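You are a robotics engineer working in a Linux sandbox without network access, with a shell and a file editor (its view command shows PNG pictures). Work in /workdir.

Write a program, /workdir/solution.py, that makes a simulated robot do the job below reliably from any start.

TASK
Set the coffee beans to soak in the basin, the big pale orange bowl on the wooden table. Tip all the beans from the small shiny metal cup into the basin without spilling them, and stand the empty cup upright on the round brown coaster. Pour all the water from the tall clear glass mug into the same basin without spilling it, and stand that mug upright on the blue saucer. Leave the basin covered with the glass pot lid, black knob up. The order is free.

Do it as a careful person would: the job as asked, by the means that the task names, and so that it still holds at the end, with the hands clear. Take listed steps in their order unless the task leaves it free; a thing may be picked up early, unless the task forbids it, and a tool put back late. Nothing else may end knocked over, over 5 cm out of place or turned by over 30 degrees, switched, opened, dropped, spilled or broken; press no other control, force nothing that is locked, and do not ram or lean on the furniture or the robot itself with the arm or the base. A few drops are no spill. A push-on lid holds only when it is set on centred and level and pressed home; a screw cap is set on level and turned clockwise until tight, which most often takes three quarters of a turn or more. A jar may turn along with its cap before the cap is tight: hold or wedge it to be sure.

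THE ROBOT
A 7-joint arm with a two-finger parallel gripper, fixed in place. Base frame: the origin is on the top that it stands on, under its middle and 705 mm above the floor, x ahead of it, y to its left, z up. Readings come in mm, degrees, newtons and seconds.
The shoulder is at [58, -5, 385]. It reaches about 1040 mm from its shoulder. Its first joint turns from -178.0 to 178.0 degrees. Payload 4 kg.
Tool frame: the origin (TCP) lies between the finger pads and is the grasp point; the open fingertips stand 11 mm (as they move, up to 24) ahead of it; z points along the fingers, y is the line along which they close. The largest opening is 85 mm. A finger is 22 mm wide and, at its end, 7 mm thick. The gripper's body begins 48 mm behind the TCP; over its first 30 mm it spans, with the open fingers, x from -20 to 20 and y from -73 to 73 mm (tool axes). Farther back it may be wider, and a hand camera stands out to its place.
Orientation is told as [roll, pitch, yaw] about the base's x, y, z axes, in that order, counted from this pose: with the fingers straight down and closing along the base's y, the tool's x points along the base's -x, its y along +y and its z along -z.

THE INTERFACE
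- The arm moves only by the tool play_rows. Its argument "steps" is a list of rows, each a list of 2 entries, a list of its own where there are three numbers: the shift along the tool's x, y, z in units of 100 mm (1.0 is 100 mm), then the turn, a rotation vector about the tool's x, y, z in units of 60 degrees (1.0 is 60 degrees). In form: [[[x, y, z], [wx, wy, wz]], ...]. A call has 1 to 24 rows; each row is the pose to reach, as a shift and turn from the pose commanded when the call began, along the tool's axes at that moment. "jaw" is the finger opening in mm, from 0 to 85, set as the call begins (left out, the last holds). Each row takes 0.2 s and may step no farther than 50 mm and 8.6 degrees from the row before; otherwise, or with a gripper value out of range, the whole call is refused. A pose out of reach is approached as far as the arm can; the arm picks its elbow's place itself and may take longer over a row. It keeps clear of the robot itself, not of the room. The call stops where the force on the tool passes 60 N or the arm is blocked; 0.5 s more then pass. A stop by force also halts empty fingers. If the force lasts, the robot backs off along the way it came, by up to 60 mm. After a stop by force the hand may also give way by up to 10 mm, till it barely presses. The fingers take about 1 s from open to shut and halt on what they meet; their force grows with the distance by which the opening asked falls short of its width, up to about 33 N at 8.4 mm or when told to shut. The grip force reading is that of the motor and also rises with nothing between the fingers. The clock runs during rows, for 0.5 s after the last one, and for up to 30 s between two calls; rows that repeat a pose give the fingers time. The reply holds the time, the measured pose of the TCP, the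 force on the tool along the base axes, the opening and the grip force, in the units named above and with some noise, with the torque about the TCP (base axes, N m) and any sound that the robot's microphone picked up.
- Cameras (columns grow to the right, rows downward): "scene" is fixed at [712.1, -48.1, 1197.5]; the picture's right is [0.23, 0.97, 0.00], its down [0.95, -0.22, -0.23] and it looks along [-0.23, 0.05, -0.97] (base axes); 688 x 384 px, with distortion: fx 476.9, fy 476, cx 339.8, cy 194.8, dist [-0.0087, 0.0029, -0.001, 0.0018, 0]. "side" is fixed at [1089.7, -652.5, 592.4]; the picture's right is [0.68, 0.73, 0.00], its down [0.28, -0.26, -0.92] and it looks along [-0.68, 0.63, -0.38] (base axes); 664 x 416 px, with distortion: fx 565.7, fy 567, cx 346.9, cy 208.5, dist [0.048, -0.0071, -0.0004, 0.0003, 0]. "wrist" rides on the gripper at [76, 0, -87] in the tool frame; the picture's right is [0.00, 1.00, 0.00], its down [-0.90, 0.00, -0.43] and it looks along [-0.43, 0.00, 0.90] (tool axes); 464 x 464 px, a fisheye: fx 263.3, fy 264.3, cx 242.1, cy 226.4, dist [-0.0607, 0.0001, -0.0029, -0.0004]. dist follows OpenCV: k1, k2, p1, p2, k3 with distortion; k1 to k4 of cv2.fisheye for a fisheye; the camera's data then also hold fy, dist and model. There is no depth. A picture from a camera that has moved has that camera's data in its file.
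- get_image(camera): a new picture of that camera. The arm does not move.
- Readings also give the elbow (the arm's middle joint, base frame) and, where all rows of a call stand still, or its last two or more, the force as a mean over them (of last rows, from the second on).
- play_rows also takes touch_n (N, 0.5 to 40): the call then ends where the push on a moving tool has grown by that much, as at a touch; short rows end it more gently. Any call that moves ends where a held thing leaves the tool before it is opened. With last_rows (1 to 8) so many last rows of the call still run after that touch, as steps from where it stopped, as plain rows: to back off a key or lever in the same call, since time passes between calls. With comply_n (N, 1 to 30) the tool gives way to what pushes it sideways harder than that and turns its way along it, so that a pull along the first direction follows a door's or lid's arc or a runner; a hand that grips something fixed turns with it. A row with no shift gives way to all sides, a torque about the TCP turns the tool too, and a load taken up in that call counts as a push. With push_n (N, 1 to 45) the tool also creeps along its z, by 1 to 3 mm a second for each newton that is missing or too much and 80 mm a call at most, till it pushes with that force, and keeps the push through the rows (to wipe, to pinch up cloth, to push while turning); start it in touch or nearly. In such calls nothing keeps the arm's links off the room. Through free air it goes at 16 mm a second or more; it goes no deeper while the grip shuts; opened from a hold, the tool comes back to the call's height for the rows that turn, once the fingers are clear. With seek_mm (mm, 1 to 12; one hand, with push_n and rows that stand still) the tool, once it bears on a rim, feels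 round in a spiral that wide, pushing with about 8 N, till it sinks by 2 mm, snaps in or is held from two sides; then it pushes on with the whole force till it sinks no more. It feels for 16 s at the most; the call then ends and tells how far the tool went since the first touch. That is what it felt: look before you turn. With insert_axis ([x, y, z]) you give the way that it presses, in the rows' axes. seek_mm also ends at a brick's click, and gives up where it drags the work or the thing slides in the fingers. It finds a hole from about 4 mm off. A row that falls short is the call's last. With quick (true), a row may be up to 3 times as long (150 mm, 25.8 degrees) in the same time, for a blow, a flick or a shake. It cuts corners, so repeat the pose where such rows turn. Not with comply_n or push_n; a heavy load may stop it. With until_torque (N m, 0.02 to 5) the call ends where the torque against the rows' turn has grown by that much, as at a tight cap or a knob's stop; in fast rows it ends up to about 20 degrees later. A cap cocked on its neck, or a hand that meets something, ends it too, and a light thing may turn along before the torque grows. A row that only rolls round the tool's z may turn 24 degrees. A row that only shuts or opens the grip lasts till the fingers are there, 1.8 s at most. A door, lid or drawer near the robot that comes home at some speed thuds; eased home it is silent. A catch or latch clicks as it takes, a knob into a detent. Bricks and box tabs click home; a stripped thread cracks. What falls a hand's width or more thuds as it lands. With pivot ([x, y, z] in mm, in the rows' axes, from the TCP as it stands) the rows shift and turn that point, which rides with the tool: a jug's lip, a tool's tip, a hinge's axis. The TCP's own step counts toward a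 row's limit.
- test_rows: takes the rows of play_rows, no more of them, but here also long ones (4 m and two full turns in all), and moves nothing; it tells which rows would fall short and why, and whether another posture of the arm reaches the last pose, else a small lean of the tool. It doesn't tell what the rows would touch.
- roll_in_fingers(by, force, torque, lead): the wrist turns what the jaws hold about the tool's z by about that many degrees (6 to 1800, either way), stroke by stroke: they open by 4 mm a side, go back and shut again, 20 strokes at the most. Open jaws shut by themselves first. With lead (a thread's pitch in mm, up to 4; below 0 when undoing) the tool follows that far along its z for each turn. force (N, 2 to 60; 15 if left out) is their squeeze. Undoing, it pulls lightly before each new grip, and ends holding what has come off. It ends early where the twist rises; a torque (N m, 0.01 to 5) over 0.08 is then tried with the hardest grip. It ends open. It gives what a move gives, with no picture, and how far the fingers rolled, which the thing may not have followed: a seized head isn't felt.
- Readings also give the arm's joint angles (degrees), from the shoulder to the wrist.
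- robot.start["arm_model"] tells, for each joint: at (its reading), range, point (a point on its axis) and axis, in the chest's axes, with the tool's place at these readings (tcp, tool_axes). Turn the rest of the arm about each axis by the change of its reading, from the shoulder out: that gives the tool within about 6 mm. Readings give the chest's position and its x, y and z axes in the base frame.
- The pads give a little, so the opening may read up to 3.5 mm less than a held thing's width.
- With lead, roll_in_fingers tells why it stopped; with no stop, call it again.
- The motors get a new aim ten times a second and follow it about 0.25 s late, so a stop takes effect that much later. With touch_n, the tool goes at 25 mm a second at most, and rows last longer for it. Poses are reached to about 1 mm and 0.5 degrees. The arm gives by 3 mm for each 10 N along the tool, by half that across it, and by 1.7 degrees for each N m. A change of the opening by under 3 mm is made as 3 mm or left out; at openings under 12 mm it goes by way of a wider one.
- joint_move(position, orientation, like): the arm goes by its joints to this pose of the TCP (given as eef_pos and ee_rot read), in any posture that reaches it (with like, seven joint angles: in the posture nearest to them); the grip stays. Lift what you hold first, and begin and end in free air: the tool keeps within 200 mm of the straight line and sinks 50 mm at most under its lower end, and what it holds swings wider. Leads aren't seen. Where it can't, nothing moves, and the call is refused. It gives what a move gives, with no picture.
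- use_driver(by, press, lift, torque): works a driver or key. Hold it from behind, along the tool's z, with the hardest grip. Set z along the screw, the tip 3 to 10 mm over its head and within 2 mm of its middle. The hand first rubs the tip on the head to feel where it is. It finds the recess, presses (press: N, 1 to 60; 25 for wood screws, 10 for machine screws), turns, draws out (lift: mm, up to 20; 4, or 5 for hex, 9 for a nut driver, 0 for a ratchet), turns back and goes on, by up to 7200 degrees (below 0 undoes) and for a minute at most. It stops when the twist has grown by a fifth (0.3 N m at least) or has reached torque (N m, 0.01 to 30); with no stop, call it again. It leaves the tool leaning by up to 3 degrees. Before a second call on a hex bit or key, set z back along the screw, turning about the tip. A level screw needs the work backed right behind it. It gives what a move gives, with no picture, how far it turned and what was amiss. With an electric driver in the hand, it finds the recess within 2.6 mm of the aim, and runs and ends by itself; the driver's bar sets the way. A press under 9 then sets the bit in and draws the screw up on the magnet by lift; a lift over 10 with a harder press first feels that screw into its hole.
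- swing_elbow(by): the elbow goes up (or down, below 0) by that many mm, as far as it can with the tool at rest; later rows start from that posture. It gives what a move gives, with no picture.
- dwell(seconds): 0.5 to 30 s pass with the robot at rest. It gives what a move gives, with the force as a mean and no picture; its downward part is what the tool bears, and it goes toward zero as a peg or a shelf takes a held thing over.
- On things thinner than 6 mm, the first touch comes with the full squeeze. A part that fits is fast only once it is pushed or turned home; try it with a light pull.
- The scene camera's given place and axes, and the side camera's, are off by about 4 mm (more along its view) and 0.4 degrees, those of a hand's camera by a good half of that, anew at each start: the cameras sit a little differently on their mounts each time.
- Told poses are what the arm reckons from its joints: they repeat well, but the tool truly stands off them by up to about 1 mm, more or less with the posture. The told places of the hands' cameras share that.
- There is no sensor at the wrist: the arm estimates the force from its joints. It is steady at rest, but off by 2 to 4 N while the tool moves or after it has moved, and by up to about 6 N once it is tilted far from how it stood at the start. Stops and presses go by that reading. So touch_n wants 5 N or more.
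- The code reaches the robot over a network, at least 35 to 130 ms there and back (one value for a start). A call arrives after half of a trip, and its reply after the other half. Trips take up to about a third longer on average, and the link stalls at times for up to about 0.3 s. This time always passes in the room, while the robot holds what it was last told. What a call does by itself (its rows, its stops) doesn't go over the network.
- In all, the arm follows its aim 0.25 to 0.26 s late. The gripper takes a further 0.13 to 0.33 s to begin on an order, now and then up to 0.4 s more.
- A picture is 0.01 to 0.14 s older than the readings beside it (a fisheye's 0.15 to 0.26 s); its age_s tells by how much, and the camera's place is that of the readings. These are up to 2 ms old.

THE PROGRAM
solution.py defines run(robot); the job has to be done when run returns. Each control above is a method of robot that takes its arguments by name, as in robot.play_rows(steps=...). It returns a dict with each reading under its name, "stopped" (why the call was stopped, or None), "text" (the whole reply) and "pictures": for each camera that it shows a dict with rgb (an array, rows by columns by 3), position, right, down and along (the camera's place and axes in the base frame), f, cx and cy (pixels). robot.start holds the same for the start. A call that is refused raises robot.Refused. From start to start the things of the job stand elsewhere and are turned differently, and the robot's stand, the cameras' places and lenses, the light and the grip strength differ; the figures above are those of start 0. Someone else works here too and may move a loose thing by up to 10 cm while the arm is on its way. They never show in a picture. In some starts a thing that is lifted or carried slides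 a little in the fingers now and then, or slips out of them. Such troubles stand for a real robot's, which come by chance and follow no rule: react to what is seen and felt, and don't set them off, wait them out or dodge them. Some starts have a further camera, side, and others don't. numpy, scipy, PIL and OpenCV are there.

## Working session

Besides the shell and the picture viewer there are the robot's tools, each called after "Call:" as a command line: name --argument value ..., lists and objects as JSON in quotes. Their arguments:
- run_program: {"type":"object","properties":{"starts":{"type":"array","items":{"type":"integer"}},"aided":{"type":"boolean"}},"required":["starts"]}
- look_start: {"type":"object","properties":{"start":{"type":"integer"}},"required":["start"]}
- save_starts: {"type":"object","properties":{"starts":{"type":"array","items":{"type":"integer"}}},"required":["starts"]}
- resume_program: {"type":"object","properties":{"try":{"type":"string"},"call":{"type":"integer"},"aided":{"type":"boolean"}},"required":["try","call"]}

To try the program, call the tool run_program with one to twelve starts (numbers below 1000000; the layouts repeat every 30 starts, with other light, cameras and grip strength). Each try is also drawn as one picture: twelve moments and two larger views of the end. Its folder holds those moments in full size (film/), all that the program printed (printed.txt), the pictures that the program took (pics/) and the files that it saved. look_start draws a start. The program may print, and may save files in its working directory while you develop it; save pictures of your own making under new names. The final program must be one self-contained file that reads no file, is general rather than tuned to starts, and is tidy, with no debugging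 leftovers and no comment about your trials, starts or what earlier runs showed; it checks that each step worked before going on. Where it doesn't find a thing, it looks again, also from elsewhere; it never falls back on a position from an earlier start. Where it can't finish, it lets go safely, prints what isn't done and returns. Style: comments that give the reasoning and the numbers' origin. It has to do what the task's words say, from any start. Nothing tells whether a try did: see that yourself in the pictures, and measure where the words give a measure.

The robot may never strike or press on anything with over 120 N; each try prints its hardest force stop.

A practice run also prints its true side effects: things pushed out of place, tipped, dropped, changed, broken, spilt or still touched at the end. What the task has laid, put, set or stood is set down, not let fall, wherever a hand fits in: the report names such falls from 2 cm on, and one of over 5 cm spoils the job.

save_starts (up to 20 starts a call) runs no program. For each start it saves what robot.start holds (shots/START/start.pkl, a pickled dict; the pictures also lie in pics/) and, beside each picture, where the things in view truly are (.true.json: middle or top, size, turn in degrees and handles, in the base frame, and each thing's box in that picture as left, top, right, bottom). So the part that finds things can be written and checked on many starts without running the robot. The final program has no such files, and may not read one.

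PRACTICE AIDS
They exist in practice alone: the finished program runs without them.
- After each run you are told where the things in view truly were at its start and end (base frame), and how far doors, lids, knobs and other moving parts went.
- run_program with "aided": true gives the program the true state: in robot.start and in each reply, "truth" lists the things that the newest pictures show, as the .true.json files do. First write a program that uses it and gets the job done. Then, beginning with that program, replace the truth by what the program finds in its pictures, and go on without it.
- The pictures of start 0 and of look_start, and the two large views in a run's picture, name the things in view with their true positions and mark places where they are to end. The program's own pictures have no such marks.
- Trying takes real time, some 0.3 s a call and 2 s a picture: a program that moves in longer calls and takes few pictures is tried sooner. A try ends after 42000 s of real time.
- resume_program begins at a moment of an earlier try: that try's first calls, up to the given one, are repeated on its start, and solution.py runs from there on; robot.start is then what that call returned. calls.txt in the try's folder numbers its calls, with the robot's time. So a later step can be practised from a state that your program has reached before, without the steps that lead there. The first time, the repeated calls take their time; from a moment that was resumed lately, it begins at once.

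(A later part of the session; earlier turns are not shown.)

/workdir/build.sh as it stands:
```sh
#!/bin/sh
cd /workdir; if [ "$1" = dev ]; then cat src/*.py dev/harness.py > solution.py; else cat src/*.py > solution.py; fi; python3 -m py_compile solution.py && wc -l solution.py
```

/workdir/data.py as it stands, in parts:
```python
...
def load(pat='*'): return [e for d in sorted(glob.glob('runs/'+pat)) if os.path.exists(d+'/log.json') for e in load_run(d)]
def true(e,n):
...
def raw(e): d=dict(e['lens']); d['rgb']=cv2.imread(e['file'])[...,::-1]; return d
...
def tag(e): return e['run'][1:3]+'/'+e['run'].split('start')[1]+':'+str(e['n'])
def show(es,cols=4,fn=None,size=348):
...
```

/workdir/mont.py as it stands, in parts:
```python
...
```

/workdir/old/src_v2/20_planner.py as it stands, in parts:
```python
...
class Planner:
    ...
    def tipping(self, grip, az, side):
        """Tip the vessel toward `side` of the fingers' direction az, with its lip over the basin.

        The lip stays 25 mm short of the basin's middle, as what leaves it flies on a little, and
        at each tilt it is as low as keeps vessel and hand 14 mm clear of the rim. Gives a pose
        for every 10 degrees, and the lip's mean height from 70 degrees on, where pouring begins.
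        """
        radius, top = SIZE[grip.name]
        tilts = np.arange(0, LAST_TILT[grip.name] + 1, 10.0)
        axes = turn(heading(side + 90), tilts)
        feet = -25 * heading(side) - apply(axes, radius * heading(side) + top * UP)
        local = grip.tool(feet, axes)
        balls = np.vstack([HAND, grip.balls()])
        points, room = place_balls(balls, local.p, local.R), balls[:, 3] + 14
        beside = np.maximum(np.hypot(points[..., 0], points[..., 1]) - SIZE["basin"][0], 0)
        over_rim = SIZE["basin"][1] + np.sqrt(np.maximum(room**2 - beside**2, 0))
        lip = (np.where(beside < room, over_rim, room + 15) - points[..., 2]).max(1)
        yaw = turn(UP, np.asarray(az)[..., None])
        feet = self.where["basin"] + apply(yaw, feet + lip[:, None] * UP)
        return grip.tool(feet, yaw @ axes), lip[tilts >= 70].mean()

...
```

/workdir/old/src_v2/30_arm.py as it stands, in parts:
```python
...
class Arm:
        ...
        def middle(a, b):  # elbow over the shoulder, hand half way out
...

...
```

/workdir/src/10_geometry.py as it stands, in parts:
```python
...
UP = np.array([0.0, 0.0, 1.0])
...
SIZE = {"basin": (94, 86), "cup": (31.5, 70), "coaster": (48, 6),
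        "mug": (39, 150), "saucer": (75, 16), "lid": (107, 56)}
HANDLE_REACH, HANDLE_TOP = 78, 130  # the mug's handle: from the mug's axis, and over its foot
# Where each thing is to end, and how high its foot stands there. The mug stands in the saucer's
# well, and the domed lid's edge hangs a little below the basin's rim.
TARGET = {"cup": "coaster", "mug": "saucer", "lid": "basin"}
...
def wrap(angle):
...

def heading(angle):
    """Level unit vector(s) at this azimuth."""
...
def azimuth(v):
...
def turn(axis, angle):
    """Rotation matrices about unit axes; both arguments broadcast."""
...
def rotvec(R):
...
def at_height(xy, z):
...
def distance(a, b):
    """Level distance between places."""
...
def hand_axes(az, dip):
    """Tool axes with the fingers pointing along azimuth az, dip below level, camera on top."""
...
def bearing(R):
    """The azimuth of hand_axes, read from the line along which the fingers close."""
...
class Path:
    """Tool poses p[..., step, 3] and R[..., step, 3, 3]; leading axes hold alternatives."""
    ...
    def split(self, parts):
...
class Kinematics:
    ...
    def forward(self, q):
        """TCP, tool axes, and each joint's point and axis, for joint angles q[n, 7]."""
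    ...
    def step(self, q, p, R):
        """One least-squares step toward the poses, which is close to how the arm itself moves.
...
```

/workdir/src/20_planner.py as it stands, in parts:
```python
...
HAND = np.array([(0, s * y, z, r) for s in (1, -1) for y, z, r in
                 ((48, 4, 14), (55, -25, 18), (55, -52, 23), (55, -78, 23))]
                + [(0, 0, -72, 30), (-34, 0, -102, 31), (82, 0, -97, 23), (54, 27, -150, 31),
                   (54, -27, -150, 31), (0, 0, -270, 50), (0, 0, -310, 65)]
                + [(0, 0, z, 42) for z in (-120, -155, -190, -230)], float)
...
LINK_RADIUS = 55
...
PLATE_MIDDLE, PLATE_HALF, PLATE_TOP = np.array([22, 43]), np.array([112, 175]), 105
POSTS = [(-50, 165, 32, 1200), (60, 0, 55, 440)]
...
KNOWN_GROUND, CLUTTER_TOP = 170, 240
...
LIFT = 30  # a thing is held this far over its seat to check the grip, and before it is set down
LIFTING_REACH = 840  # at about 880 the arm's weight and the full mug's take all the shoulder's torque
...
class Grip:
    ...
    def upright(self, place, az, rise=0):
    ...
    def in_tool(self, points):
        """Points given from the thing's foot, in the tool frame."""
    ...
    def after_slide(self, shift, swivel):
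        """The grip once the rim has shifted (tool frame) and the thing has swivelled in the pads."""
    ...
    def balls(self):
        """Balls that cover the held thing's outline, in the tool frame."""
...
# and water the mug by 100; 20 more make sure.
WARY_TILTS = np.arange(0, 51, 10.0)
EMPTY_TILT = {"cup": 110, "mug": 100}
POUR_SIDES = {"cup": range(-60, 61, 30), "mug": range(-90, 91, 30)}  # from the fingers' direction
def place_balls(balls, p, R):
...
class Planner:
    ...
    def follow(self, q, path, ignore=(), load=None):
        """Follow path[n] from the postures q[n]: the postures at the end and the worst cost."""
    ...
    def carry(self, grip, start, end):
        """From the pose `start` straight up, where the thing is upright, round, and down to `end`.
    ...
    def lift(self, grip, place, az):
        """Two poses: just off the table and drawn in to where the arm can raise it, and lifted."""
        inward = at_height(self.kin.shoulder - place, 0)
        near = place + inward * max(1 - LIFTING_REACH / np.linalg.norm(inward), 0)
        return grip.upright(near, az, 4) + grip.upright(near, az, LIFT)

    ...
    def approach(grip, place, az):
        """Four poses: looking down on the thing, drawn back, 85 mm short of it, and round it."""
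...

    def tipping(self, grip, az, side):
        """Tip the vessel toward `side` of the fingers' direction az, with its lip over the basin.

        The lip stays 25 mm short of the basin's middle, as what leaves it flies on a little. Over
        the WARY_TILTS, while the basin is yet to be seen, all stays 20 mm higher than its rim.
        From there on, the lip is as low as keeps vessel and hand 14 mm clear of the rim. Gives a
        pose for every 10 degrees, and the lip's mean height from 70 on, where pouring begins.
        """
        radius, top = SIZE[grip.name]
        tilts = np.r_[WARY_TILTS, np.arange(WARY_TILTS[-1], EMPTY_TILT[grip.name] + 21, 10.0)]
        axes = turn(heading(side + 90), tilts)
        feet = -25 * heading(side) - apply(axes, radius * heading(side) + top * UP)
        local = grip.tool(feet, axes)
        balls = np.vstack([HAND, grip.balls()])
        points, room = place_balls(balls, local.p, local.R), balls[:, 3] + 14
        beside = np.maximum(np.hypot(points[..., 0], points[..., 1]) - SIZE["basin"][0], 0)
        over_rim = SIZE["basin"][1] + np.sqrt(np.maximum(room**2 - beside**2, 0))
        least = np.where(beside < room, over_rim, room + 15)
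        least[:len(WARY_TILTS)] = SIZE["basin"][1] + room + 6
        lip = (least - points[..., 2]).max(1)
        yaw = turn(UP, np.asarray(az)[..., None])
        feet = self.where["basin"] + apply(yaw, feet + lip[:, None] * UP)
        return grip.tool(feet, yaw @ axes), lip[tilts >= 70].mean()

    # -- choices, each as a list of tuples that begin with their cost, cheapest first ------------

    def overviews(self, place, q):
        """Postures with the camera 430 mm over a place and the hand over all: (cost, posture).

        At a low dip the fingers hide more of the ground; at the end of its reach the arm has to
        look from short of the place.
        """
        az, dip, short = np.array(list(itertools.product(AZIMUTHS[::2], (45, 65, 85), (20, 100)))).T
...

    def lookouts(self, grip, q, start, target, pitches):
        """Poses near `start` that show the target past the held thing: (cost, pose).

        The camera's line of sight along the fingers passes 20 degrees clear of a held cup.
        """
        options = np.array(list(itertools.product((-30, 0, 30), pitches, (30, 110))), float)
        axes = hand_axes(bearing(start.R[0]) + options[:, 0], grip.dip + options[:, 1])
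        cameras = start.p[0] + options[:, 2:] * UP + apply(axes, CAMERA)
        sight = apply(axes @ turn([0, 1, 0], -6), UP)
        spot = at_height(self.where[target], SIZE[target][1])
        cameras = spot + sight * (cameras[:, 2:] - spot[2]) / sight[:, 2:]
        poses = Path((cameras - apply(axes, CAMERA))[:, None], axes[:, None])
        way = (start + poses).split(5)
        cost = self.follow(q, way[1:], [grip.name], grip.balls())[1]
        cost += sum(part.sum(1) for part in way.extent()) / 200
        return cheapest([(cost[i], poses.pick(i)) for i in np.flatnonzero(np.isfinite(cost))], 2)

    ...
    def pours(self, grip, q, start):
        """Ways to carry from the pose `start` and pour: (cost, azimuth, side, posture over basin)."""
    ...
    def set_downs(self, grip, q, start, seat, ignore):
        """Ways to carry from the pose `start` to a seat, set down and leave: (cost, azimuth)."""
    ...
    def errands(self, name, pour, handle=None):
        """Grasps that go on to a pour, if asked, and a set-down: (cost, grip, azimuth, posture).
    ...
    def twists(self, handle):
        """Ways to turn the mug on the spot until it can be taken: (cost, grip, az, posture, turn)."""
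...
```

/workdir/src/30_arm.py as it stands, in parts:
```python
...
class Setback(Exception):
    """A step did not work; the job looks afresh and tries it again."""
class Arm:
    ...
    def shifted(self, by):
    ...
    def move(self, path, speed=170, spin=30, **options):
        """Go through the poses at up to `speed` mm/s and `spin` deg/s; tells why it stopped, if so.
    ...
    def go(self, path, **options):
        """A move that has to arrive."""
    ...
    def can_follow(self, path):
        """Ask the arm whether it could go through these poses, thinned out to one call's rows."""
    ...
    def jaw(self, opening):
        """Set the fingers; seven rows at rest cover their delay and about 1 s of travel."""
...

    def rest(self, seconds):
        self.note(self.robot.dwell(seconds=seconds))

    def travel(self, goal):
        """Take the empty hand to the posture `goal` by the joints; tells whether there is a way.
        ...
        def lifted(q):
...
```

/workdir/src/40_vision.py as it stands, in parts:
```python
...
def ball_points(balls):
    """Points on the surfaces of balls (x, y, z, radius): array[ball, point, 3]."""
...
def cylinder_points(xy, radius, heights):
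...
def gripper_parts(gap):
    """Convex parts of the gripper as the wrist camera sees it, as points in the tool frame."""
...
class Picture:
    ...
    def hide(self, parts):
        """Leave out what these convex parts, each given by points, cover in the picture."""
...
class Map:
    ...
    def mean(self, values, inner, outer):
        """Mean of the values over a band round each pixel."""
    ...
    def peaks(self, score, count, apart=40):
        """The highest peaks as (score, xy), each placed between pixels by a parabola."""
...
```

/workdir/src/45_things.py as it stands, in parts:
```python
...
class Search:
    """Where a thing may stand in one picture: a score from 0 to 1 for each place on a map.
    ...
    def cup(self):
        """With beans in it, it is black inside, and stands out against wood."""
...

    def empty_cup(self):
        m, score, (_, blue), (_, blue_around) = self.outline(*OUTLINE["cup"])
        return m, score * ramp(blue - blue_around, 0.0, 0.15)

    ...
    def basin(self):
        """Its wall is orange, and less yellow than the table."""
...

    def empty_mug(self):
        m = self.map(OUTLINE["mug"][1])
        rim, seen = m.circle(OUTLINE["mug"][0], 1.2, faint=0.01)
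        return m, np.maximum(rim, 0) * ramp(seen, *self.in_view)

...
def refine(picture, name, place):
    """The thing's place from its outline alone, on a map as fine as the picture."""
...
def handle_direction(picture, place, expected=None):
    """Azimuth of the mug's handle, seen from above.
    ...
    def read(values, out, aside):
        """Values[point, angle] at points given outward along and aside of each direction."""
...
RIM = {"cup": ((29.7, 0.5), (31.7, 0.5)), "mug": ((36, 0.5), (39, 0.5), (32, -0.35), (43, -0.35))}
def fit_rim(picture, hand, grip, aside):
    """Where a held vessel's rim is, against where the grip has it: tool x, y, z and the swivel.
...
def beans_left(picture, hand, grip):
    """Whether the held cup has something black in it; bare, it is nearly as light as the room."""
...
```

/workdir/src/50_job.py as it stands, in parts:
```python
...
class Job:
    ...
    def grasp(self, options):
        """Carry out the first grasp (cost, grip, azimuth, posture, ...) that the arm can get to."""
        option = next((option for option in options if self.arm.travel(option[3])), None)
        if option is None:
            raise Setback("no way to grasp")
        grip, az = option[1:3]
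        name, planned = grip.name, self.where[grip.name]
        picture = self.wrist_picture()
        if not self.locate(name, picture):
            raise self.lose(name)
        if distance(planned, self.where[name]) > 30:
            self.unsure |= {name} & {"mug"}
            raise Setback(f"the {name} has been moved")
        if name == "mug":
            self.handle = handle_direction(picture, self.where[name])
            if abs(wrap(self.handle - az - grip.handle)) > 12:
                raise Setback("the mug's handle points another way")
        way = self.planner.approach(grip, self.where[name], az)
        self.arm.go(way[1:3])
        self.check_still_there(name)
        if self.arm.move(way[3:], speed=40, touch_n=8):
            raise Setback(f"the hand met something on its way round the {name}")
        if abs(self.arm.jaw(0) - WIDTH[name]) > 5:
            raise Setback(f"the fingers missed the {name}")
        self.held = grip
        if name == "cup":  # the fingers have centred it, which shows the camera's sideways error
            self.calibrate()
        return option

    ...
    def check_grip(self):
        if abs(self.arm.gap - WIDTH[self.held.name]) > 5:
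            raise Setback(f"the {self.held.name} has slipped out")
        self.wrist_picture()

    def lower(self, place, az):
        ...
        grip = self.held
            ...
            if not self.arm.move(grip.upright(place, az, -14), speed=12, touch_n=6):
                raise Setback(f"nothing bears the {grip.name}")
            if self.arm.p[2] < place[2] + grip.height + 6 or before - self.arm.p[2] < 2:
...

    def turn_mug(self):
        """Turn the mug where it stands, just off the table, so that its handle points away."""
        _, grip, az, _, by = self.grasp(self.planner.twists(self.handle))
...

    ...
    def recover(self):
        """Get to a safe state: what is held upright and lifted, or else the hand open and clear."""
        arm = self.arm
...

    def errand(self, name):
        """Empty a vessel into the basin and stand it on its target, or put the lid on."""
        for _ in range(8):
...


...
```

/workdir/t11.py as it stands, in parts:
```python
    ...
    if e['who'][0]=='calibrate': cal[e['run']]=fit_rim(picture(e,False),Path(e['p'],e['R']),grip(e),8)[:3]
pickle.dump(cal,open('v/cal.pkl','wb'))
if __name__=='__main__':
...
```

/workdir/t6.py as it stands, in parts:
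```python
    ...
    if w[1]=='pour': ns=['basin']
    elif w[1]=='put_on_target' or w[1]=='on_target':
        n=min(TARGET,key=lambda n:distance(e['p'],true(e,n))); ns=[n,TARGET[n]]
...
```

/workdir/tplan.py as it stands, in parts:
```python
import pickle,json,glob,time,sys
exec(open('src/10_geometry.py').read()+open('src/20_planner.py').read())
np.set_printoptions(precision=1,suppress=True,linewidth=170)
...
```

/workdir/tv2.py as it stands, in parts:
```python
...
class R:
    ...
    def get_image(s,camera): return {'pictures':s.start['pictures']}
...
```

```bash
cd /workdir && cat > t12.py <<'E'
from data import *
D=load('010*'); cal=pickle.load(open('v/cal.pkl','rb'))
def pic3(e):
    pic=Picture(raw(e),-e['R']@cal[e['run']]); pic.hide(e['p']+part@e['R'].T for part in gripper_parts(e['gap'])); return pic
def rep(pic,n,t,mark,near=15):
    m,sc=getattr(Search(pic,t,125+SIZE[n][0]+22),mark)(); d=distance(m.xy,t); s,xy=m.peaks(np.where(d<near,sc,0),1)[0]; f,fx=m.peaks(np.where((d>near+5)&(d<125),sc,0),1)[0]
    return '%s %.2f err %s false %.2f at %.0f'%(mark,s,xy-t[:2],f,distance(fx,t))
for e in D:
    if e['cam']=='wrist' and e['who'][1]=='put_on_target':
        n=min(TARGET,key=lambda n: distance(e['p'],true(e,n))); k=TARGET[n]; pic=pic3(e); t=true(e,n)
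        if n=='cup': pic.hide([cylinder_points(t,34,(t[2],t[2]+72))])
        print(tag(e),n,rep(pic,k,at_height(true(e,k),0),k))
for e in D:
    if e['cam']=='scene' and 'cup' in e['emptied'] and not e['held']:
        pic=Picture(raw(e)); out=[rep(pic,'cup',true(e,'cup'),'empty_cup',25),rep(pic,'coaster',true(e,'coaster'),'coaster',25)]
        if 'mug' in e['emptied']: out+=[rep(pic,'mug',true(e,'mug'),'empty_mug',25),rep(pic,'saucer',true(e,'saucer'),'saucer',25)]
        if true(e,'lid')[2]>50: out+=[rep(pic,'lid',true(e,'lid'),'lid',25),rep(pic,'basin',true(e,'basin'),'basin',25)]
        print(tag(e),' | '.join(out))
E
OMP_NUM_THREADS=1 python3 t12.py
```

```text
10/1:42 cup coaster 0.75 err [ 4.8 -2.5] false 0.12 at 123
10/1:153 mug saucer 0.90 err [0.3 3.2] false 0.60 at 22
10/1:177 lid basin 0.68 err [ 0.3 -0.9] false 0.62 at 22
10/1:200 lid basin 0.68 err [1.3 1.2] false 0.65 at 23
10/14:39 cup coaster 0.92 err [-0.2 -1.1] false 0.31 at 123
10/14:85 mug saucer 0.91 err [ 1.3 -4.3] false 0.54 at 22
10/14:123 lid basin 0.65 err [-1.7 -1.9] false 0.59 at 23
10/33:42 cup coaster 0.94 err [-2.  -2.6] false 0.14 at 88
10/33:76 mug saucer 0.89 err [ 0.5 -3.1] false 0.55 at 22
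10/33:100 lid basin 0.72 err [-2.8  1.9] false 0.57 at 26
10/38:43 cup coaster 0.91 err [-3.5  2.3] false 0.21 at 57
10/38:78 mug saucer 0.89 err [-2.5 -2.3] false 0.43 at 23
10/38:118 lid basin 0.64 err [-2.   1.3] false 0.55 at 23
10/49:40 cup coaster 0.87 err [-2.7 -0.6] false 0.33 at 97
10/49:84 mug saucer 0.87 err [ 1.  -1.3] false 0.53 at 22
10/60:50 cup coaster 0.95 err [-4.1 -1.1] false 0.16 at 124
10/60:83 mug saucer 0.88 err [ 0.6 -1. ] false 0.42 at 24
10/1:45 empty_cup 0.71 err [ -4.8 -21.3] false 0.45 at 112 | coaster 0.00 err [-192. -192.] false 0.05 at 122
10/1:78 empty_cup 0.72 err [ -4.3 -21.1] false 0.44 at 31 | coaster 0.00 err [-192. -192.] false 0.24 at 94
10/1:89 empty_cup 0.72 err [ -4.1 -20.8] false 0.46 at 32 | coaster 0.00 err [-192. -192.] false 0.24 at 94
10/1:101 empty_cup 0.73 err [ -4.5 -20.8] false 0.44 at 31 | coaster 0.00 err [-192. -192.] false 0.25 at 96
10/1:113 empty_cup 0.72 err [ -4.4 -21.2] false 0.47 at 31 | coaster 0.00 err [-192. -192.] false 0.20 at 95
10/1:156 empty_cup 0.70 err [ -4.8 -21.4] false 0.41 at 31 | coaster 0.00 err [-192. -192.] false 0.23 at 95 | empty_mug 0.63 err [11.4 -6.8] false 0.47 at 93 | saucer 0.58 err [ -4.8 -12.3] false 0.31 at 32
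10/1:180 empty_cup 0.27 err [-11.9 -16. ] false 0.19 at 32 | coaster 0.00 err [-192. -192.] false 0.14 at 90 | empty_mug 0.76 err [-1.8 -3.9] false 0.61 at 31 | saucer 0.95 err [-1.5 -9.9] false 0.59 at 32 | lid 0.00 err [-252. -252.] false 0.10 at 77 | basin 0.05 err [-22.8  -4.9] false 0.12 at 123
10/14:42 empty_cup 0.83 err [ 0.  12.7] false 0.29 at 31 | coaster 0.00 err [-192. -192.] false 0.15 at 83
10/14:88 empty_cup 0.84 err [ 0.2 12.6] false 0.31 at 31 | coaster 0.00 err [-192. -192.] false 0.16 at 88 | empty_mug 0.69 err [ 0.5 13.9] false 0.65 at 33 | saucer 0.77 err [-1.9 15.1] false 0.49 at 33
10/14:101 empty_cup 0.84 err [ 0.1 12.4] false 0.33 at 31 | coaster 0.00 err [-192. -192.] false 0.16 at 83 | empty_mug 0.81 err [19.7 10.7] false 0.77 at 33 | saucer 0.97 err [-3.1 14.8] false 0.67 at 32
10/33:45 empty_cup 0.79 err [-22.1   6.3] false 0.58 at 31 | coaster 0.00 err [-192. -192.] false 0.04 at 106
10/33:79 empty_cup 0.85 err [-17.    7.2] false 0.47 at 31 | coaster 0.00 err [-192. -192.] false 0.33 at 83 | empty_mug 0.36 err [ 9.2 11. ] false 0.49 at 117 | saucer 0.68 err [-17.9   6. ] false 0.55 at 31
10/38:46 empty_cup 0.47 err [-5.5  8.4] false 0.32 at 104 | coaster 0.00 err [-192. -192.] false 0.03 at 105
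10/38:81 empty_cup 0.86 err [-2.4 -4. ] false 0.51 at 32 | coaster 0.00 err [-192. -192.] false 0.10 at 123 | empty_mug 0.20 err [-23.6   4.9] false 0.59 at 77 | saucer 0.53 err [-9.3 -2.6] false 0.24 at 31
10/38:94 empty_cup 0.87 err [-2.4 -3.7] false 0.51 at 32 | coaster 0.00 err [-192. -192.] false 0.07 at 123 | empty_mug 0.48 err [-16.8  13.8] false 0.64 at 49 | saucer 0.65 err [-3.5 -0.6] false 0.16 at 31
10/38:100 empty_cup 0.87 err [-2.3 -3.7] false 0.51 at 32 | coaster 0.00 err [-192. -192.] false 0.07 at 123 | empty_mug 0.44 err [-16.9  13.9] false 0.66 at 48 | saucer 0.57 err [-3.2  0.7] false 0.19 at 31
10/49:43 empty_cup 0.91 err [-8.9 -4.1] false 0.35 at 34 | coaster 0.00 err [-192. -192.] false 0.22 at 114
10/49:52 empty_cup 0.91 err [-8.7 -4.1] false 0.39 at 34 | coaster 0.00 err [-192. -192.] false 0.23 at 114
10/49:87 empty_cup 0.12 err [-10.7  19.9] false 0.26 at 120 | coaster 0.00 err [-192. -192.] false 0.00 at 272 | empty_mug 0.45 err [-23.1   4.9] false 0.54 at 33 | saucer 0.79 err [-11.7   1.9] false 0.51 at 32
10/49:100 empty_cup 0.12 err [ -6.  -16.3] false 0.32 at 75 | coaster 0.00 err [-192. -192.] false 0.00 at 272 | empty_mug 0.69 err [-19.7   9.1] false 0.63 at 62 | saucer 0.95 err [-9.8  1.4] false 0.59 at 32
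10/49:110 empty_cup 0.17 err [ -6.6 -16. ] false 0.32 at 76 | coaster 0.00 err [-192. -192.] false 0.00 at 272 | empty_mug 0.69 err [-19.7   8.9] false 0.64 at 62 | saucer 0.95 err [-9.7  1.4] false 0.58 at 32
10/49:120 empty_cup 0.16 err [ -6.4 -17.5] false 0.32 at 77 | coaster 0.00 err [-192. -192.] false 0.00 at 272 | empty_mug 0.69 err [-19.7   8.9] false 0.64 at 62 | saucer 0.95 err [-9.7  1.4] false 0.59 at 32
10/49:130 empty_cup 0.12 err [ -6.3 -20. ] false 0.34 at 71 | coaster 0.00 err [-192. -192.] false 0.00 at 272 | empty_mug 0.69 err [-19.7   8.9] false 0.64 at 62 | saucer 0.95 err [-9.7  1.4] false 0.59 at 32
10/49:140 empty_cup 0.10 err [ -7.7 -19.8] false 0.31 at 73 | coaster 0.00 err [-192. -192.] false 0.00 at 272 | empty_mug 0.69 err [-19.7   9. ] false 0.64 at 62 | saucer 0.95 err [-9.7  1.4] false 0.59 at 32
10/49:150 empty_cup 0.09 err [ -8.6 -19.9] false 0.35 at 73 | coaster 0.00 err [-192. -192.] false 0.00 at 272 | empty_mug 0.69 err [-19.7   9. ] false 0.63 at 62 | saucer 0.95 err [-9.7  1.4] false 0.59 at 32
10/49:160 empty_cup 0.12 err [ -8.7 -19.9] false 0.40 at 73 | coaster 0.00 err [-192. -192.] false 0.00 at 272 | empty_mug 0.69 err [-19.7   8.8] false 0.63 at 62 | saucer 0.95 err [-9.7  1.4] false 0.59 at 32
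10/60:53 empty_cup 0.81 err [ 2.9 -1.8] false 0.45 at 75 | coaster 0.00 err [-192. -192.] false 0.18 at 119
10/60:86 empty_cup 0.85 err [ 1.7 -3.7] false 0.09 at 122 | coaster 0.00 err [-192. -192.] false 0.19 at 119 | empty_mug 0.43 err [10.  14.5] false 0.47 at 44 | saucer 0.80 err [-2.  -0.4] false 0.37 at 32
10/60:96 empty_cup 0.86 err [ 2.  -4.5] false 0.10 at 122 | coaster 0.00 err [-192. -192.] false 0.18 at 119 | empty_mug 0.60 err [ 4.9 10.1] false 0.61 at 46 | saucer 0.90 err [-7.  -0.8] false 0.51 at 33
10/60:106 empty_cup 0.86 err [ 1.6 -4.5] false 0.10 at 122 | coaster 0.00 err [-192. -192.] false 0.17 at 122 | empty_mug 0.61 err [ 5.2 10.1] false 0.61 at 46 | saucer 0.90 err [-7.1 -0.7] false 0.51 at 33
10/60:116 empty_cup 0.86 err [ 2.1 -4.5] false 0.10 at 123 | coaster 0.00 err [-192. -192.] false 0.18 at 119 | empty_mug 0.61 err [ 5.1 10.1] false 0.61 at 46 | saucer 0.90 err [-7.1 -0.7] false 0.50 at 33
10/60:126 empty_cup 0.86 err [ 2.2 -4.6] false 0.10 at 123 | coaster 0.00 err [-192. -192.] false 0.17 at 121 | empty_mug 0.61 err [ 5.  10.2] false 0.61 at 46 | saucer 0.90 err [-7.  -0.6] false 0.51 at 33
10/60:132 empty_cup 0.86 err [ 2.3 -4.6] false 0.09 at 123 | coaster 0.00 err [-192. -192.] false 0.17 at 119 | empty_mug 0.60 err [ 4.9 10. ] false 0.61 at 46 | saucer 0.90 err [-7.1 -0.8] false 0.51 at 33
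10/60:146 empty_cup 0.86 err [ 1.6 -3.8] false 0.10 at 122 | coaster 0.00 err [-192. -192.] false 0.18 at 118 | empty_mug 0.61 err [ 5.  10.2] false 0.61 at 46 | saucer 0.90 err [-7.  -0.6] false 0.50 at 33
10/60:159 empty_cup 0.86 err [ 1.5 -4.4] false 0.10 at 123 | coaster 0.00 err [-192. -192.] false 0.19 at 121 | empty_mug 0.61 err [ 5.1 10.3] false 0.62 at 46 | saucer 0.90 err [-7.  -0.6] false 0.50 at 33
```

```bash
cd /workdir && grep -h 'locate saucer locate_past' runs/010*/printed.txt; cat > t10.py <<'E'
from data import *
D=load('010*')
es=[e for e in D if e['cam']=='wrist' and e['held'] and e['held'][0]=='mug' and (e['who'][1]=='pour' or (e['who'][1]=='locate_past_load' and 'mug' in e['emptied']))]
show(es,4)
E
OMP_NUM_THREADS=1 python3 t10.py
```

```text
  locate saucer locate_past_load score 0.00 ok False err [-136.6 -143.4] lateral 136.8
  locate saucer locate_past_load score 0.33 ok False err [ 3.6 -5.2] lateral -2.1
  locate saucer locate_past_load score 0.19 ok False err [ 1.  -5.6] lateral -1.1
  locate saucer locate_past_load score 0.01 ok False err [ -7.7 -12.3] lateral 7.7
  locate saucer locate_past_load score 0.09 ok False err [  0.1 -15.7] lateral 4.1
  locate saucer locate_past_load score 0.08 ok False err [ -8.9 -16. ] lateral 8.8
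```

View /workdir/v/t.png

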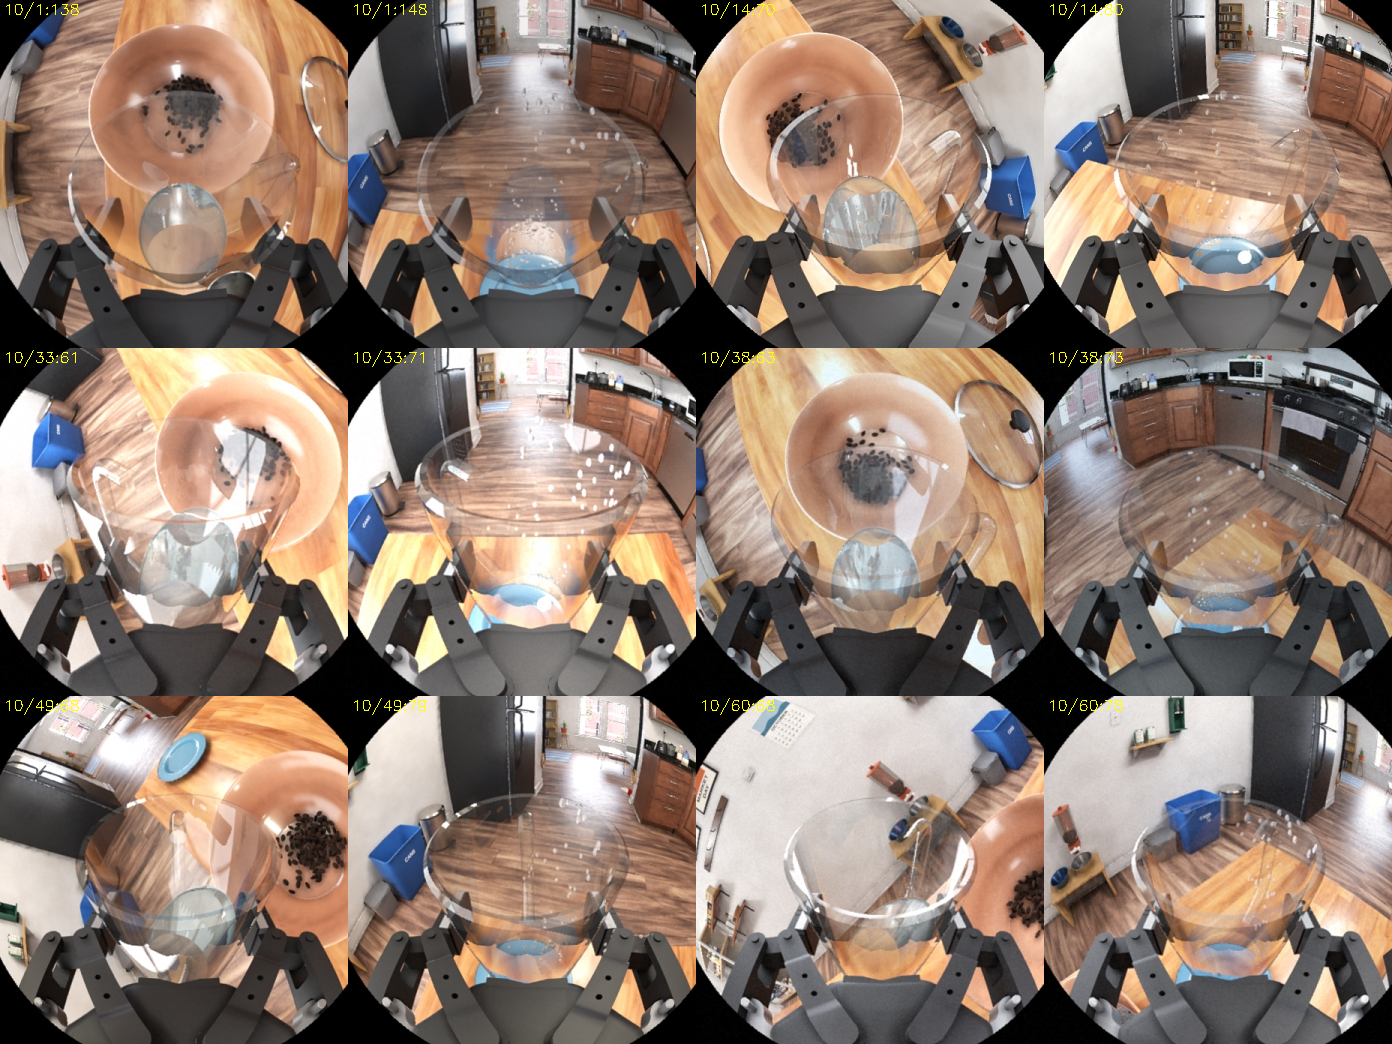

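```bash
cd /workdir && python3 - <<'E'
def sub(f,a,b):
    s=open(f).read(); assert s.count(a)==1,(f,a,s.count(a)); open(f,'w').write(s.replace(a,b))
P='src/20_planner.py'; A='src/30_arm.py'
sub(P,'''WARY_TILTS = np.arange(0, 51, 10.0)
''','')
s=open(P).read(); a=s.index('    def tipping(self'); b=s.index('    # -- choices')
o=open('old/src_v2/20_planner.py').read(); old=o[o.index('    def tipping(self'):o.index('    # -- choices')].replace('LAST_TILT[grip.name] + 1','EMPTY_TILT[grip.name] + 21')
open(P,'w').write(s[:a]+old+s[b:])
sub(P,'''        """Two poses: just off the table and drawn in to where the arm can raise it, and lifted."""
        inward = at_height(self.kin.shoulder - place, 0)
''','''        """Two poses: just off the table and drawn in to where the arm can raise it, and lifted."""
        inward = at_height(self.kin.shoulder - place, 0)
''')
sub(P,'''        near = place + inward * max(1 - LIFTING_REACH / np.linalg.norm(inward), 0)
''','''        near = place + inward * max(1 - LIFTING_REACH / np.linalg.norm(inward), 0) * (place[2] == 0)
''')
sub(P,'''    def lookouts(self, grip, q, start, target, pitches):
        """Poses near `start` that show the target past the held thing: (cost, pose).

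        The camera's line of sight along the fingers passes 20 degrees clear of a held cup.
        """
        options = np.array(list(itertools.product((-30, 0, 30), pitches, (30, 110))), float)
''','''    def lookouts(self, grip, q, start, target):
        """Poses near `start` that show the target past the held thing: (cost, pose).

        The camera sees freely along a line 6 degrees above the fingers' direction. To point that
        line downward, a vessel is pitched, though well short of spilling.
        """
        pitches = (0,) if grip.name == "lid" else (30, 45)
        options = np.array(list(itertools.product((-60, -30, 0, 30, 60), pitches, (30, 110))), float)
''')
sub(A,'''    def rest(self, seconds):
''','''    def rise(self, height):
        if self.p[2] < height - 10:
            self.move(self.shifted((height - self.p[2]) * UP), speed=120)

    def rest(self, seconds):
''')
E
cat > src/50_survey.py <<'E'


# ----------------------------------------------------------------------------------------------
# Knowing where things are. The fixed camera finds them to within about 25 mm; before anything is
# touched or poured into, the wrist camera measures its place to within about 4.
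# ----------------------------------------------------------------------------------------------

LIKELY, SURE = 0.4, 0.7  # search scores: worth a closer look, and beyond doubt
NEARBY = 125  # a thing is first sought this far round its last place, as it may be moved by 100
REACH = 1040
SLACK = 30  # a plan holds for a thing that proves to stand up to this far from where it was thought


class Survey:
    def __init__(self, robot):
        self.robot = robot
        self.where = {}  # name -> the middle of the thing's foot
        self.planner = Planner(Kinematics(robot.start), self.where)
        self.arm = Arm(robot, self.planner)
        self.base = at_height(self.planner.kin.shoulder, 0)
        self.missing = set(SIZE)  # to be sought all over the table
        self.unsure = set()  # to be confirmed from high above before the hand goes low
        self.rough = set()  # placed by the scene camera alone
        self.refuted = []  # (name, place) where a look from above found nothing
        self.handle = None  # azimuth of the mug's handle
        self.held = None  # the Grip on what is in the hand
        self.emptied = set()
        # Corrections to the cameras' told places, in the base frame and in the tool frame.
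        self.scene_shift, self.wrist_shift = np.zeros(3), np.zeros(3)

    def wrist_picture(self):
        arm, data = self.arm, self.robot.get_image(camera="wrist")["pictures"]["wrist"]
        picture = Picture(data, arm.R @ self.wrist_shift)
        parts = gripper_parts(arm.gap)
        if self.held and self.held.name == "cup":
            parts.append(self.held.in_tool(cylinder_points((0, 0), 35, (0, 72))))
        picture.hide(arm.p + part @ arm.R.T for part in parts)
        return picture

    def scene_picture(self):
        picture = Picture(self.robot.get_image(camera="scene")["pictures"]["scene"], self.scene_shift)
        tcp, tool, joints, _ = (a[0] for a in self.planner.kin.forward(self.arm.q[None]))
        hand = ball_points(np.c_[place_balls(HAND, tcp, tool), HAND[:, 3] + 6])
        links = [at_height(joints[0], PLATE_TOP), *joints[[1, 3, 5]]]
        links = ball_points(np.c_[links, np.full(4, LINK_RADIUS + 7)])
        picture.hide([*hand, *(np.vstack(links[i:i + 2]) for i in range(3)),
                      cylinder_points(POSTS[0], 36, (PLATE_TOP, 1000))])
        return picture

    def standing(self):
        """The things that are known to stand on the table or on one another."""
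        return sorted(self.where.keys() - self.missing - {self.held and self.held.name})

    def search(self, name, picture, middle, reach=NEARBY, mark=None):
        """The best match within reach of a place, as (score, place)."""
        search = Search(picture, middle, reach + SIZE[name][0] + 22, whole=reach > NEARBY)
        m, score = getattr(search, mark or ("empty_" + name if name in self.emptied else name))()
        score[(distance(m.xy, middle) > reach) | (distance(m.xy, self.base) > REACH)] = 0
        for other in self.standing():
            place = self.where[other]
            if other not in (name, TARGET.get(name)) and not (TARGET.get(other) == name and place[2]):
                score[distance(m.xy, place) < SIZE[name][0] + SIZE[other][0] - 30] = 0
        if name in self.missing:
            for place in (place for other, place in self.refuted if other == name):
                score[distance(m.xy, place) < 40] *= 0.5
        best, xy = m.peaks(score, 1)[0]
        return best, at_height(xy, middle[2])

    def locate(self, name, picture):
        """Measure a thing's place in a wrist picture; tells whether the thing is there."""
        score, place = self.search(name, picture, self.where[name])
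        near = distance(place, self.where[name]) < SLACK
        if score < (0.6 if name == "mug" else LIKELY if near else SURE):  # wood can pass for glass
            return False
        place = refine(picture, name, place)
        if name == "cup" and name in self.rough and near and not self.scene_shift.any():
            # The scene camera's error is much the same all over the table, and the cup shows best.
            self.scene_shift = place - self.where[name]
            for other in self.rough:
                self.where[other] = self.where[other] + self.scene_shift
        self.where[name] = place
        self.rough.discard(name)
        return True

    def lost(self, name):
        self.missing.add(name)
        return Setback(f"the {name} is not where it was")

    def moved(self, name):
        if name == "mug":  # its handle may point another way now
            self.unsure.add(name)
        return Setback(f"the {name} has been moved")

    def notice_moves(self, picture):
        """Follow what the scene camera plainly shows elsewhere; the empty mug is too faint."""
        for name in self.standing():
            if name != "mug" or name not in self.emptied:
                score, place = self.search(name, picture, self.where[name])
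                if score > (0.5 if name == "mug" else SURE) and distance(place, self.where[name]) > 40:
                    self.where[name] = place
                    self.rough.add(name)
                    self.unsure.add(name)

    def seek_missing(self, picture, middle, reach, least_score):
        """The plainest things come first, as they rule out places for the others."""
        for name in ("saucer", "lid", "cup", "basin", "coaster", "mug"):
            if name in self.missing:
                score, place = self.search(name, picture, middle, reach)
                if name in self.where and self.where[name][2] > 0:  # it may still be on its target
                    score, place = max((score, place), self.search(name, picture, self.where[name]),
                                       key=lambda match: match[0])
                if score > least_score * (0.62 if name == "mug" else 1):  # glass shows faintly
                    self.where[name] = place
                    self.missing.discard(name)
                    if not picture.fisheye:
                        self.rough.add(name)
                    if name == "mug" or score < SURE:
                        self.unsure.add(name)

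    def views(self):
        """Ever more laborious looks, as the arguments of seek_missing."""
        arm, pictures = self.arm, [self.scene_picture()]
        self.notice_moves(pictures[0])
        yield pictures[0], self.base, REACH, SURE
        for angle in (45, -90):  # the arm may hide a thing, so it swings aside, high over all
            arm.rise(CLUTTER_TOP + 100)
            turns = turn(UP, np.linspace(0, angle, 10))
            way = Path(self.base + turns @ (arm.p - self.base), turns @ arm.R)
            load = ([self.held.name], self.held.balls()) if self.held else ()
            if np.isfinite(self.planner.follow(arm.q, way, *load)[1][0]):
                arm.go(way)
                pictures.append(self.scene_picture())
                yield pictures[-1], self.base, REACH, SURE
        for picture in 2 * pictures:
            yield picture, self.base, REACH, LIKELY
        table = azimuth(np.mean([pictures[0].position, *self.where.values()], 0) - self.base)
        for angle, reach in itertools.product((0, 35, 70, -35, -70), (380, 720)):
            spot = self.base + reach * heading(table + angle)
            if not self.held and self.hover(spot):
                yield self.wrist_picture(), spot, 300, SURE

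    def survey(self, needed):
        """Bring all places up to date, and go on looking till the needed things are found."""
        for view in self.views():
            self.seek_missing(*view)
            if not self.held:
                for name in sorted(self.unsure & needed - self.missing):
                    self.inspect(name)
            if not self.missing & needed:
                return
        raise Setback("not found: " + ", ".join(sorted(self.missing)))

    def hover(self, place):
        """Put the wrist camera high over a place, if the arm can."""
        return any(self.arm.travel(posture) for _, posture in self.planner.overviews(place, self.arm.q))

    def inspect(self, name):
        """Confirm or refute a thing from high above, and see which way the mug's handle points."""
        for _ in range(2):
            place = self.where[name]
            if not self.hover(place):
                break
            picture = self.wrist_picture()
            if not self.locate(name, picture):
                break
            if distance(place, self.where[name]) < 45:  # else the view is too slanting
                if name == "mug":
                    self.handle = handle_direction(picture, self.where[name], self.handle)
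                self.unsure.discard(name)
                return
        self.unsure.discard(name)
        self.missing.add(name)
        self.refuted.append((name, self.where[name]))
E
git rm -q --cached x 2>/dev/null; rm src/50_job.py; cat > src/60_job.py <<'E'


# ----------------------------------------------------------------------------------------------
# The job.
# ----------------------------------------------------------------------------------------------

WIDTH = {"cup": 60.5, "mug": 78, "lid": 41.4}  # what the opening reads with the thing held
# How far off its target's middle a thing may stand: the cup's foot then lies wholly on the
# coaster, the mug's in the saucer's well, and the lid's edge outside the basin's rim.
ON_TARGET = {"cup": 12, "mug": 9, "lid": 10}


class Job(Survey):
    def __init__(self, robot):
        super().__init__(robot)
        self.taken = None  # the Grip as it was when the fingers closed
        self.way_back = None  # the path that rights a tipped vessel
        self.doubts = set()

    def full(self, name):
        return name != "lid" and name not in self.emptied

    def done(self, name):
        return (name in self.standing() and not self.full(name) and self.where[name][2] > 0
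                and distance(self.where[name], self.where[TARGET[name]]) < ON_TARGET[name])

    def first_time(self, *doubt):
        """A weak sign of trouble is followed up once; if it comes again, it was the sign's fault."""
        new = doubt not in self.doubts
        self.doubts.add(doubt)
        return new

    # -- checks --------------------------------------------------------------------------------

    def seen_elsewhere(self, name, picture, slack):
        """A last look from the side, where only a clear match away from the known place counts.

        The mug shows by its water, whose unknown level blurs its place along the line of sight.
        """
        mark, along = ("water", 55) if name == "mug" else (None, slack + 6)
        score, place = self.search(name, picture, self.where[name], mark=mark)
        off = place - self.where[name]
        if score > 0.5 and (abs(off @ self.arm.R[:, 1]) > slack or np.linalg.norm(off) > along):
            return place
        return None

    def check_width(self):
        if abs(self.arm.gap - WIDTH[self.held.name]) > 5:
            raise Setback(f"the {self.held.name} has slipped out")

    def check_grip(self):
        """See how the thing lies in the fingers now, and give the picture for other uses."""
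        self.check_width()
        picture = self.wrist_picture()
        if self.held.name in RIM:
            *shift, swivel = fit_rim(picture, self.arm.here, self.held, 2)
            swivel *= abs(swivel) > 5  # the fit scatters by about 3 mm and 4 degrees
            if swivel or np.linalg.norm(shift) > 4:
                self.held = self.held.after_slide(shift, swivel)
        return picture

    def check_firm(self):
        """A full vessel that has slid far could swivel or drop as it is tipped: take it afresh."""
        now, then = self.held, self.taken
        slide = np.hypot(now.ahead, now.height - then.height)
        if self.full(now.name) and (slide > 16 or abs(now.dip - then.dip) > 16):
            self.recover()
            self.put_back()
            raise Setback(f"the {now.name} has slid in the fingers")

    def confirm(self, target):
        """Measure the target past the load; through the lid's glass, that needs no move."""
        arm, start, planned = self.arm, self.arm.here, self.where[target]
        found = self.held.name == "lid" and self.locate(target, self.check_grip())
        for _, pose in [] if found else self.planner.lookouts(self.held, arm.q, start, target):
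            arm.go(pose)
            found = self.locate(target, self.check_grip())
            arm.go(start)
            if found:
                break
        if not found and self.first_time("unseen", target):
            raise self.lost(target)
        if distance(planned, self.where[target]) > SLACK:
            raise self.moved(target)

    # -- taking and leaving --------------------------------------------------------------------

    def grasp(self, options):
        """Carry out the first grasp (cost, grip, azimuth, posture, ...) that the arm can get to."""
        arm = self.arm
        option = next((option for option in options if arm.travel(option[3])), None)
        if option is None:
            raise Setback("there is no way to grasp")
        grip, az = option[1:3]
        name, planned, picture = grip.name, self.where[grip.name], self.wrist_picture()
        if not self.locate(name, picture):
            raise self.lost(name)
        if self.done(name):
            raise Setback(f"the {name} stands well after all")
        way = self.planner.approach(grip, self.where[name], az)
        if (distance(planned, self.where[name]) > SLACK
                or np.isinf(self.planner.follow(arm.q, way.split(2), [name])[1][0])):
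            raise self.moved(name)
        if name == "mug":
            self.handle = handle_direction(picture, self.where[name], self.handle)
            if abs(wrap(self.handle - az - grip.handle)) > 12:
                raise Setback("the mug's handle points another way")
        arm.go(way[1:3])
        place = self.seen_elsewhere(name, self.wrist_picture(), 9)
        if place is not None and (name != "mug" or self.first_time("moved", name)):
            self.where[name] = place
            raise self.moved(name)
        if arm.move(way[3:], speed=40, touch_n=8):
            self.unsure.add(name)
            raise Setback(f"the hand met something on its way round the {name}")
        if abs(arm.jaw(0) - WIDTH[name]) > 5:
            self.unsure.add(name)
            raise Setback(f"the fingers missed the {name}")
        self.held = self.taken = grip
        if name == "cup" and not self.wrist_shift.any():
            # Centred by the fingers and still standing, its rim shows the wrist camera's error.
            self.wrist_shift = -np.clip(fit_rim(self.wrist_picture(), arm.here, grip, 8)[:3], -8, 8)
        return option

    def turn_mug(self):
        """Turn the mug where it stands, just off the table, so that its handle points away."""
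        _, grip, az, _, by = self.grasp(self.planner.twists(self.handle))
        place = self.where["mug"]
        turns = turn(UP, az + np.linspace(0, by, 9))
        self.arm.go(grip.tool(place + 3 * UP, turns), speed=20, spin=25)
        self.touch_down(place, az + by)
        self.arm.go(self.let_go(place, az + by), speed=100)

    def pick_up(self, name):
        for turns_left in (3, 2, 1, 0):
            options = self.planner.errands(name, self.full(name), self.handle if name == "mug" else None)
            if options or name != "mug" or not turns_left:
                break
            self.turn_mug()
        _, grip, az, _ = self.grasp(options)
        way = self.planner.lift(grip, self.where[name], az)
        self.where[name] = at_height(way.p[-1], self.where[name][2])
        self.arm.go(way, speed=40)

    def carry_over(self, seat, ignore):
        """Carry what is held to high over a seat; gives the azimuth to set it down with."""
        grip, arm = self.held, self.arm
        for _, az in self.planner.set_downs(grip, arm.q, arm.here, seat, ignore):
            way = self.planner.carry(grip, arm.here, grip.upright(seat, az, LIFT))
            if arm.can_follow(way):
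                arm.go(way[:-2])
                return az
        raise Setback(f"there is no way to set the {grip.name} down")

    def come_down(self, seat, az):
        """Lower what is held from the carrying height till it is borne; see touch_down."""
        above = self.held.upright(seat, az, LIFT)
        self.arm.go(self.planner.carry(self.held, self.arm.here, above)[-2:], speed=100)
        grip = self.held
        self.check_grip()
        if self.held != grip:
            self.arm.go(self.held.upright(seat, az, LIFT), speed=60)
        return self.touch_down(seat, az)

    def touch_down(self, seat, az):
        """Sink slowly till what is held is borne; gives how far over the seat that is."""
        grip, arm = self.held, self.arm
        for _ in range(3):  # the force reading may jump in free air, so a high touch is repeated
            before = arm.p[2]
            if not arm.move(grip.upright(seat, az, -14), speed=12, touch_n=6):
                raise Setback(f"nothing bears the {grip.name}")
            self.check_width()
            high = arm.p[2] - grip.height - seat[2]
            if high < 6 or before - arm.p[2] < 2:
                break
        return high

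    def let_go(self, seat, az):
        """Open the fingers; gives the way out, which ends looking down on the thing."""
        grip, self.held = self.held, None
        self.arm.jaw(85)
        self.where[grip.name] = seat
        if grip.handle is not None:
            self.handle = az + grip.handle
        way = self.planner.approach(grip, seat, az)[::-1]
        return Path(way.p + (self.arm.p - way.p[0]), way.R)[1:]

    def put_back(self):
        """Stand what is held where it was taken from."""
        name = self.held.name
        place = self.where[name]
        az = self.carry_over(place, [name] + [TARGET[name]] * bool(place[2]))
        self.come_down(place, az)
        self.arm.go(self.let_go(place, az), speed=100)

    # -- the steps of the task -----------------------------------------------------------------

    def pour(self):
        name, arm, planner = self.held.name, self.arm, self.planner
        for _, az, side, _ in planner.pours(self.held, arm.q, arm.here):
            tips = planner.tipping(self.held, az, side)[0]
            way = planner.carry(self.held, arm.here, tips[:1])
            if arm.can_follow(way + tips):
                break
        else:
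            self.put_back()
            raise Setback(f"there is no way to pour from the {name} as it was held")
        arm.go(way[:-2])
        self.confirm("basin")
        self.check_firm()
        tips = planner.tipping(self.held, az, side)[0]
        self.way_back = tips[::-1]
        arm.go(tips[:6], spin=20)  # to 50 degrees, for a last look before anything leaves
        place = self.seen_elsewhere("basin", self.check_grip(), 20)
        if place is not None:
            self.where["basin"] = place
            raise self.moved("basin")
        self.check_firm()
        tips = planner.tipping(self.held, az, side)[0]
        self.way_back = tips[::-1]
        arm.go(tips[6:], spin=8)  # slowly, so that it trickles rather than gushes
        arm.rest(1.5)
        if name == "cup":
            self.check_width()
            empty = not beans_left(self.wrist_picture(), arm.here, self.held)
        else:  # water cannot stay in a mug that is seen to be tipped so far
            self.check_grip()
            axis = arm.R @ hand_axes(0, self.held.dip)[2]
            empty = axis[2] < np.cos(np.radians(EMPTY_TILT[name] + 8))
        if not empty and self.first_time("not empty", name):
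            raise Setback(f"the {name} is not yet empty")
        self.emptied.add(name)
        arm.go(self.way_back)
        self.way_back = None

    def put_on_target(self):
        name, arm = self.held.name, self.arm
        target = TARGET[name]
        az = self.carry_over(self.planner.seat(target), [name, target])
        self.confirm(target)
        seat = self.planner.seat(target)
        if self.come_down(seat, az) > 7 and self.first_time("high", name):
            raise Setback(f"the {name} met something over the {target}")
        way = self.let_go(seat, az)
        arm.go(way[:1], speed=80)
        if name != "lid":  # the lid's edge would be taken for the basin's
            picture = self.wrist_picture()
            if name == "cup":
                picture.hide([cylinder_points(seat, 34, seat[2] + np.array([0, 72]))])
            self.locate(target, picture)
        arm.go(way[1:], speed=120)
        if not self.locate(name, self.wrist_picture()):
            self.unsure.add(name)
            raise Setback(f"the {name} is not where it was set down")
        if not self.done(name):
            raise Setback(f"the {name} stands off the middle of the {target}")

    def recover(self):
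        """Get to a safe state: what is held upright and lifted, or else the hand open and clear."""
        arm = self.arm
        if self.held and abs(arm.jaw(0) - WIDTH[self.held.name]) > 5:
            self.where[self.held.name] = at_height(arm.p, 0)
            self.unsure.add(self.held.name)
            self.held = None
        if self.way_back:
            nearest = np.abs(rotvec(self.way_back.R @ arm.R.T)).sum(1).argmin()
            arm.move(self.way_back[nearest:])
            self.way_back = None
        if not self.held and arm.gap < 80:
            arm.jaw(85)
        if not self.held and arm.p[2] < 200:
            arm.move(arm.shifted(-70 * arm.R[:, 2]), speed=60)
        arm.rise(260)
        if self.held:
            arm.move(Path(arm.p, hand_axes(bearing(arm.R), self.held.dip)))

    def attempt(self, step, *arguments):
        """Tells whether a step worked; if not, gets ready for another go."""
        try:
            step(*arguments)
            return True
        except (Setback, self.robot.Refused) as setback:
            print(f"Setback: {setback}.")
            self.recover()
            return False

    def errand(self, name):
        """Empty a vessel into the basin and stand it on its target, or put the lid on."""
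        finished = self.emptied - {name}
        self.survey(set(SIZE) - finished - {TARGET[other] for other in finished})
        if self.done(name):
            return
        if not self.held:
            self.pick_up(name)
        self.check_grip()
        self.check_firm()
        if self.full(name):
            self.pour()
        self.put_on_target()

    def review(self):
        """See that all still stands; this also leaves the hand high and clear."""
        if "mug" in self.standing():
            self.inspect("mug")
        self.survey(set(SIZE))


def run(robot):
    job = Job(robot)
    for _ in range(3):  # later rounds take up what went wrong or was disturbed meanwhile
        for name in TARGET:
            if not job.done(name) and (name != "lid" or len(job.emptied) == 2):
                any(job.attempt(job.errand, name) for _ in range(6))
            if job.held and not any(job.attempt(job.put_back) for _ in range(3) if job.held):
                break
        job.attempt(job.review)
        if job.held or all(job.done(name) for name in TARGET):
            break
    job.recover()
    for name, target in TARGET.items():
        if job.full(name):
            print(f"Not done: the {name} has not been emptied into the basin.")
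        if not job.done(name):
            print(f"Not done: the {name} is not on the {target}.")
E
./build.sh
```

```text
1528 solution.py
```

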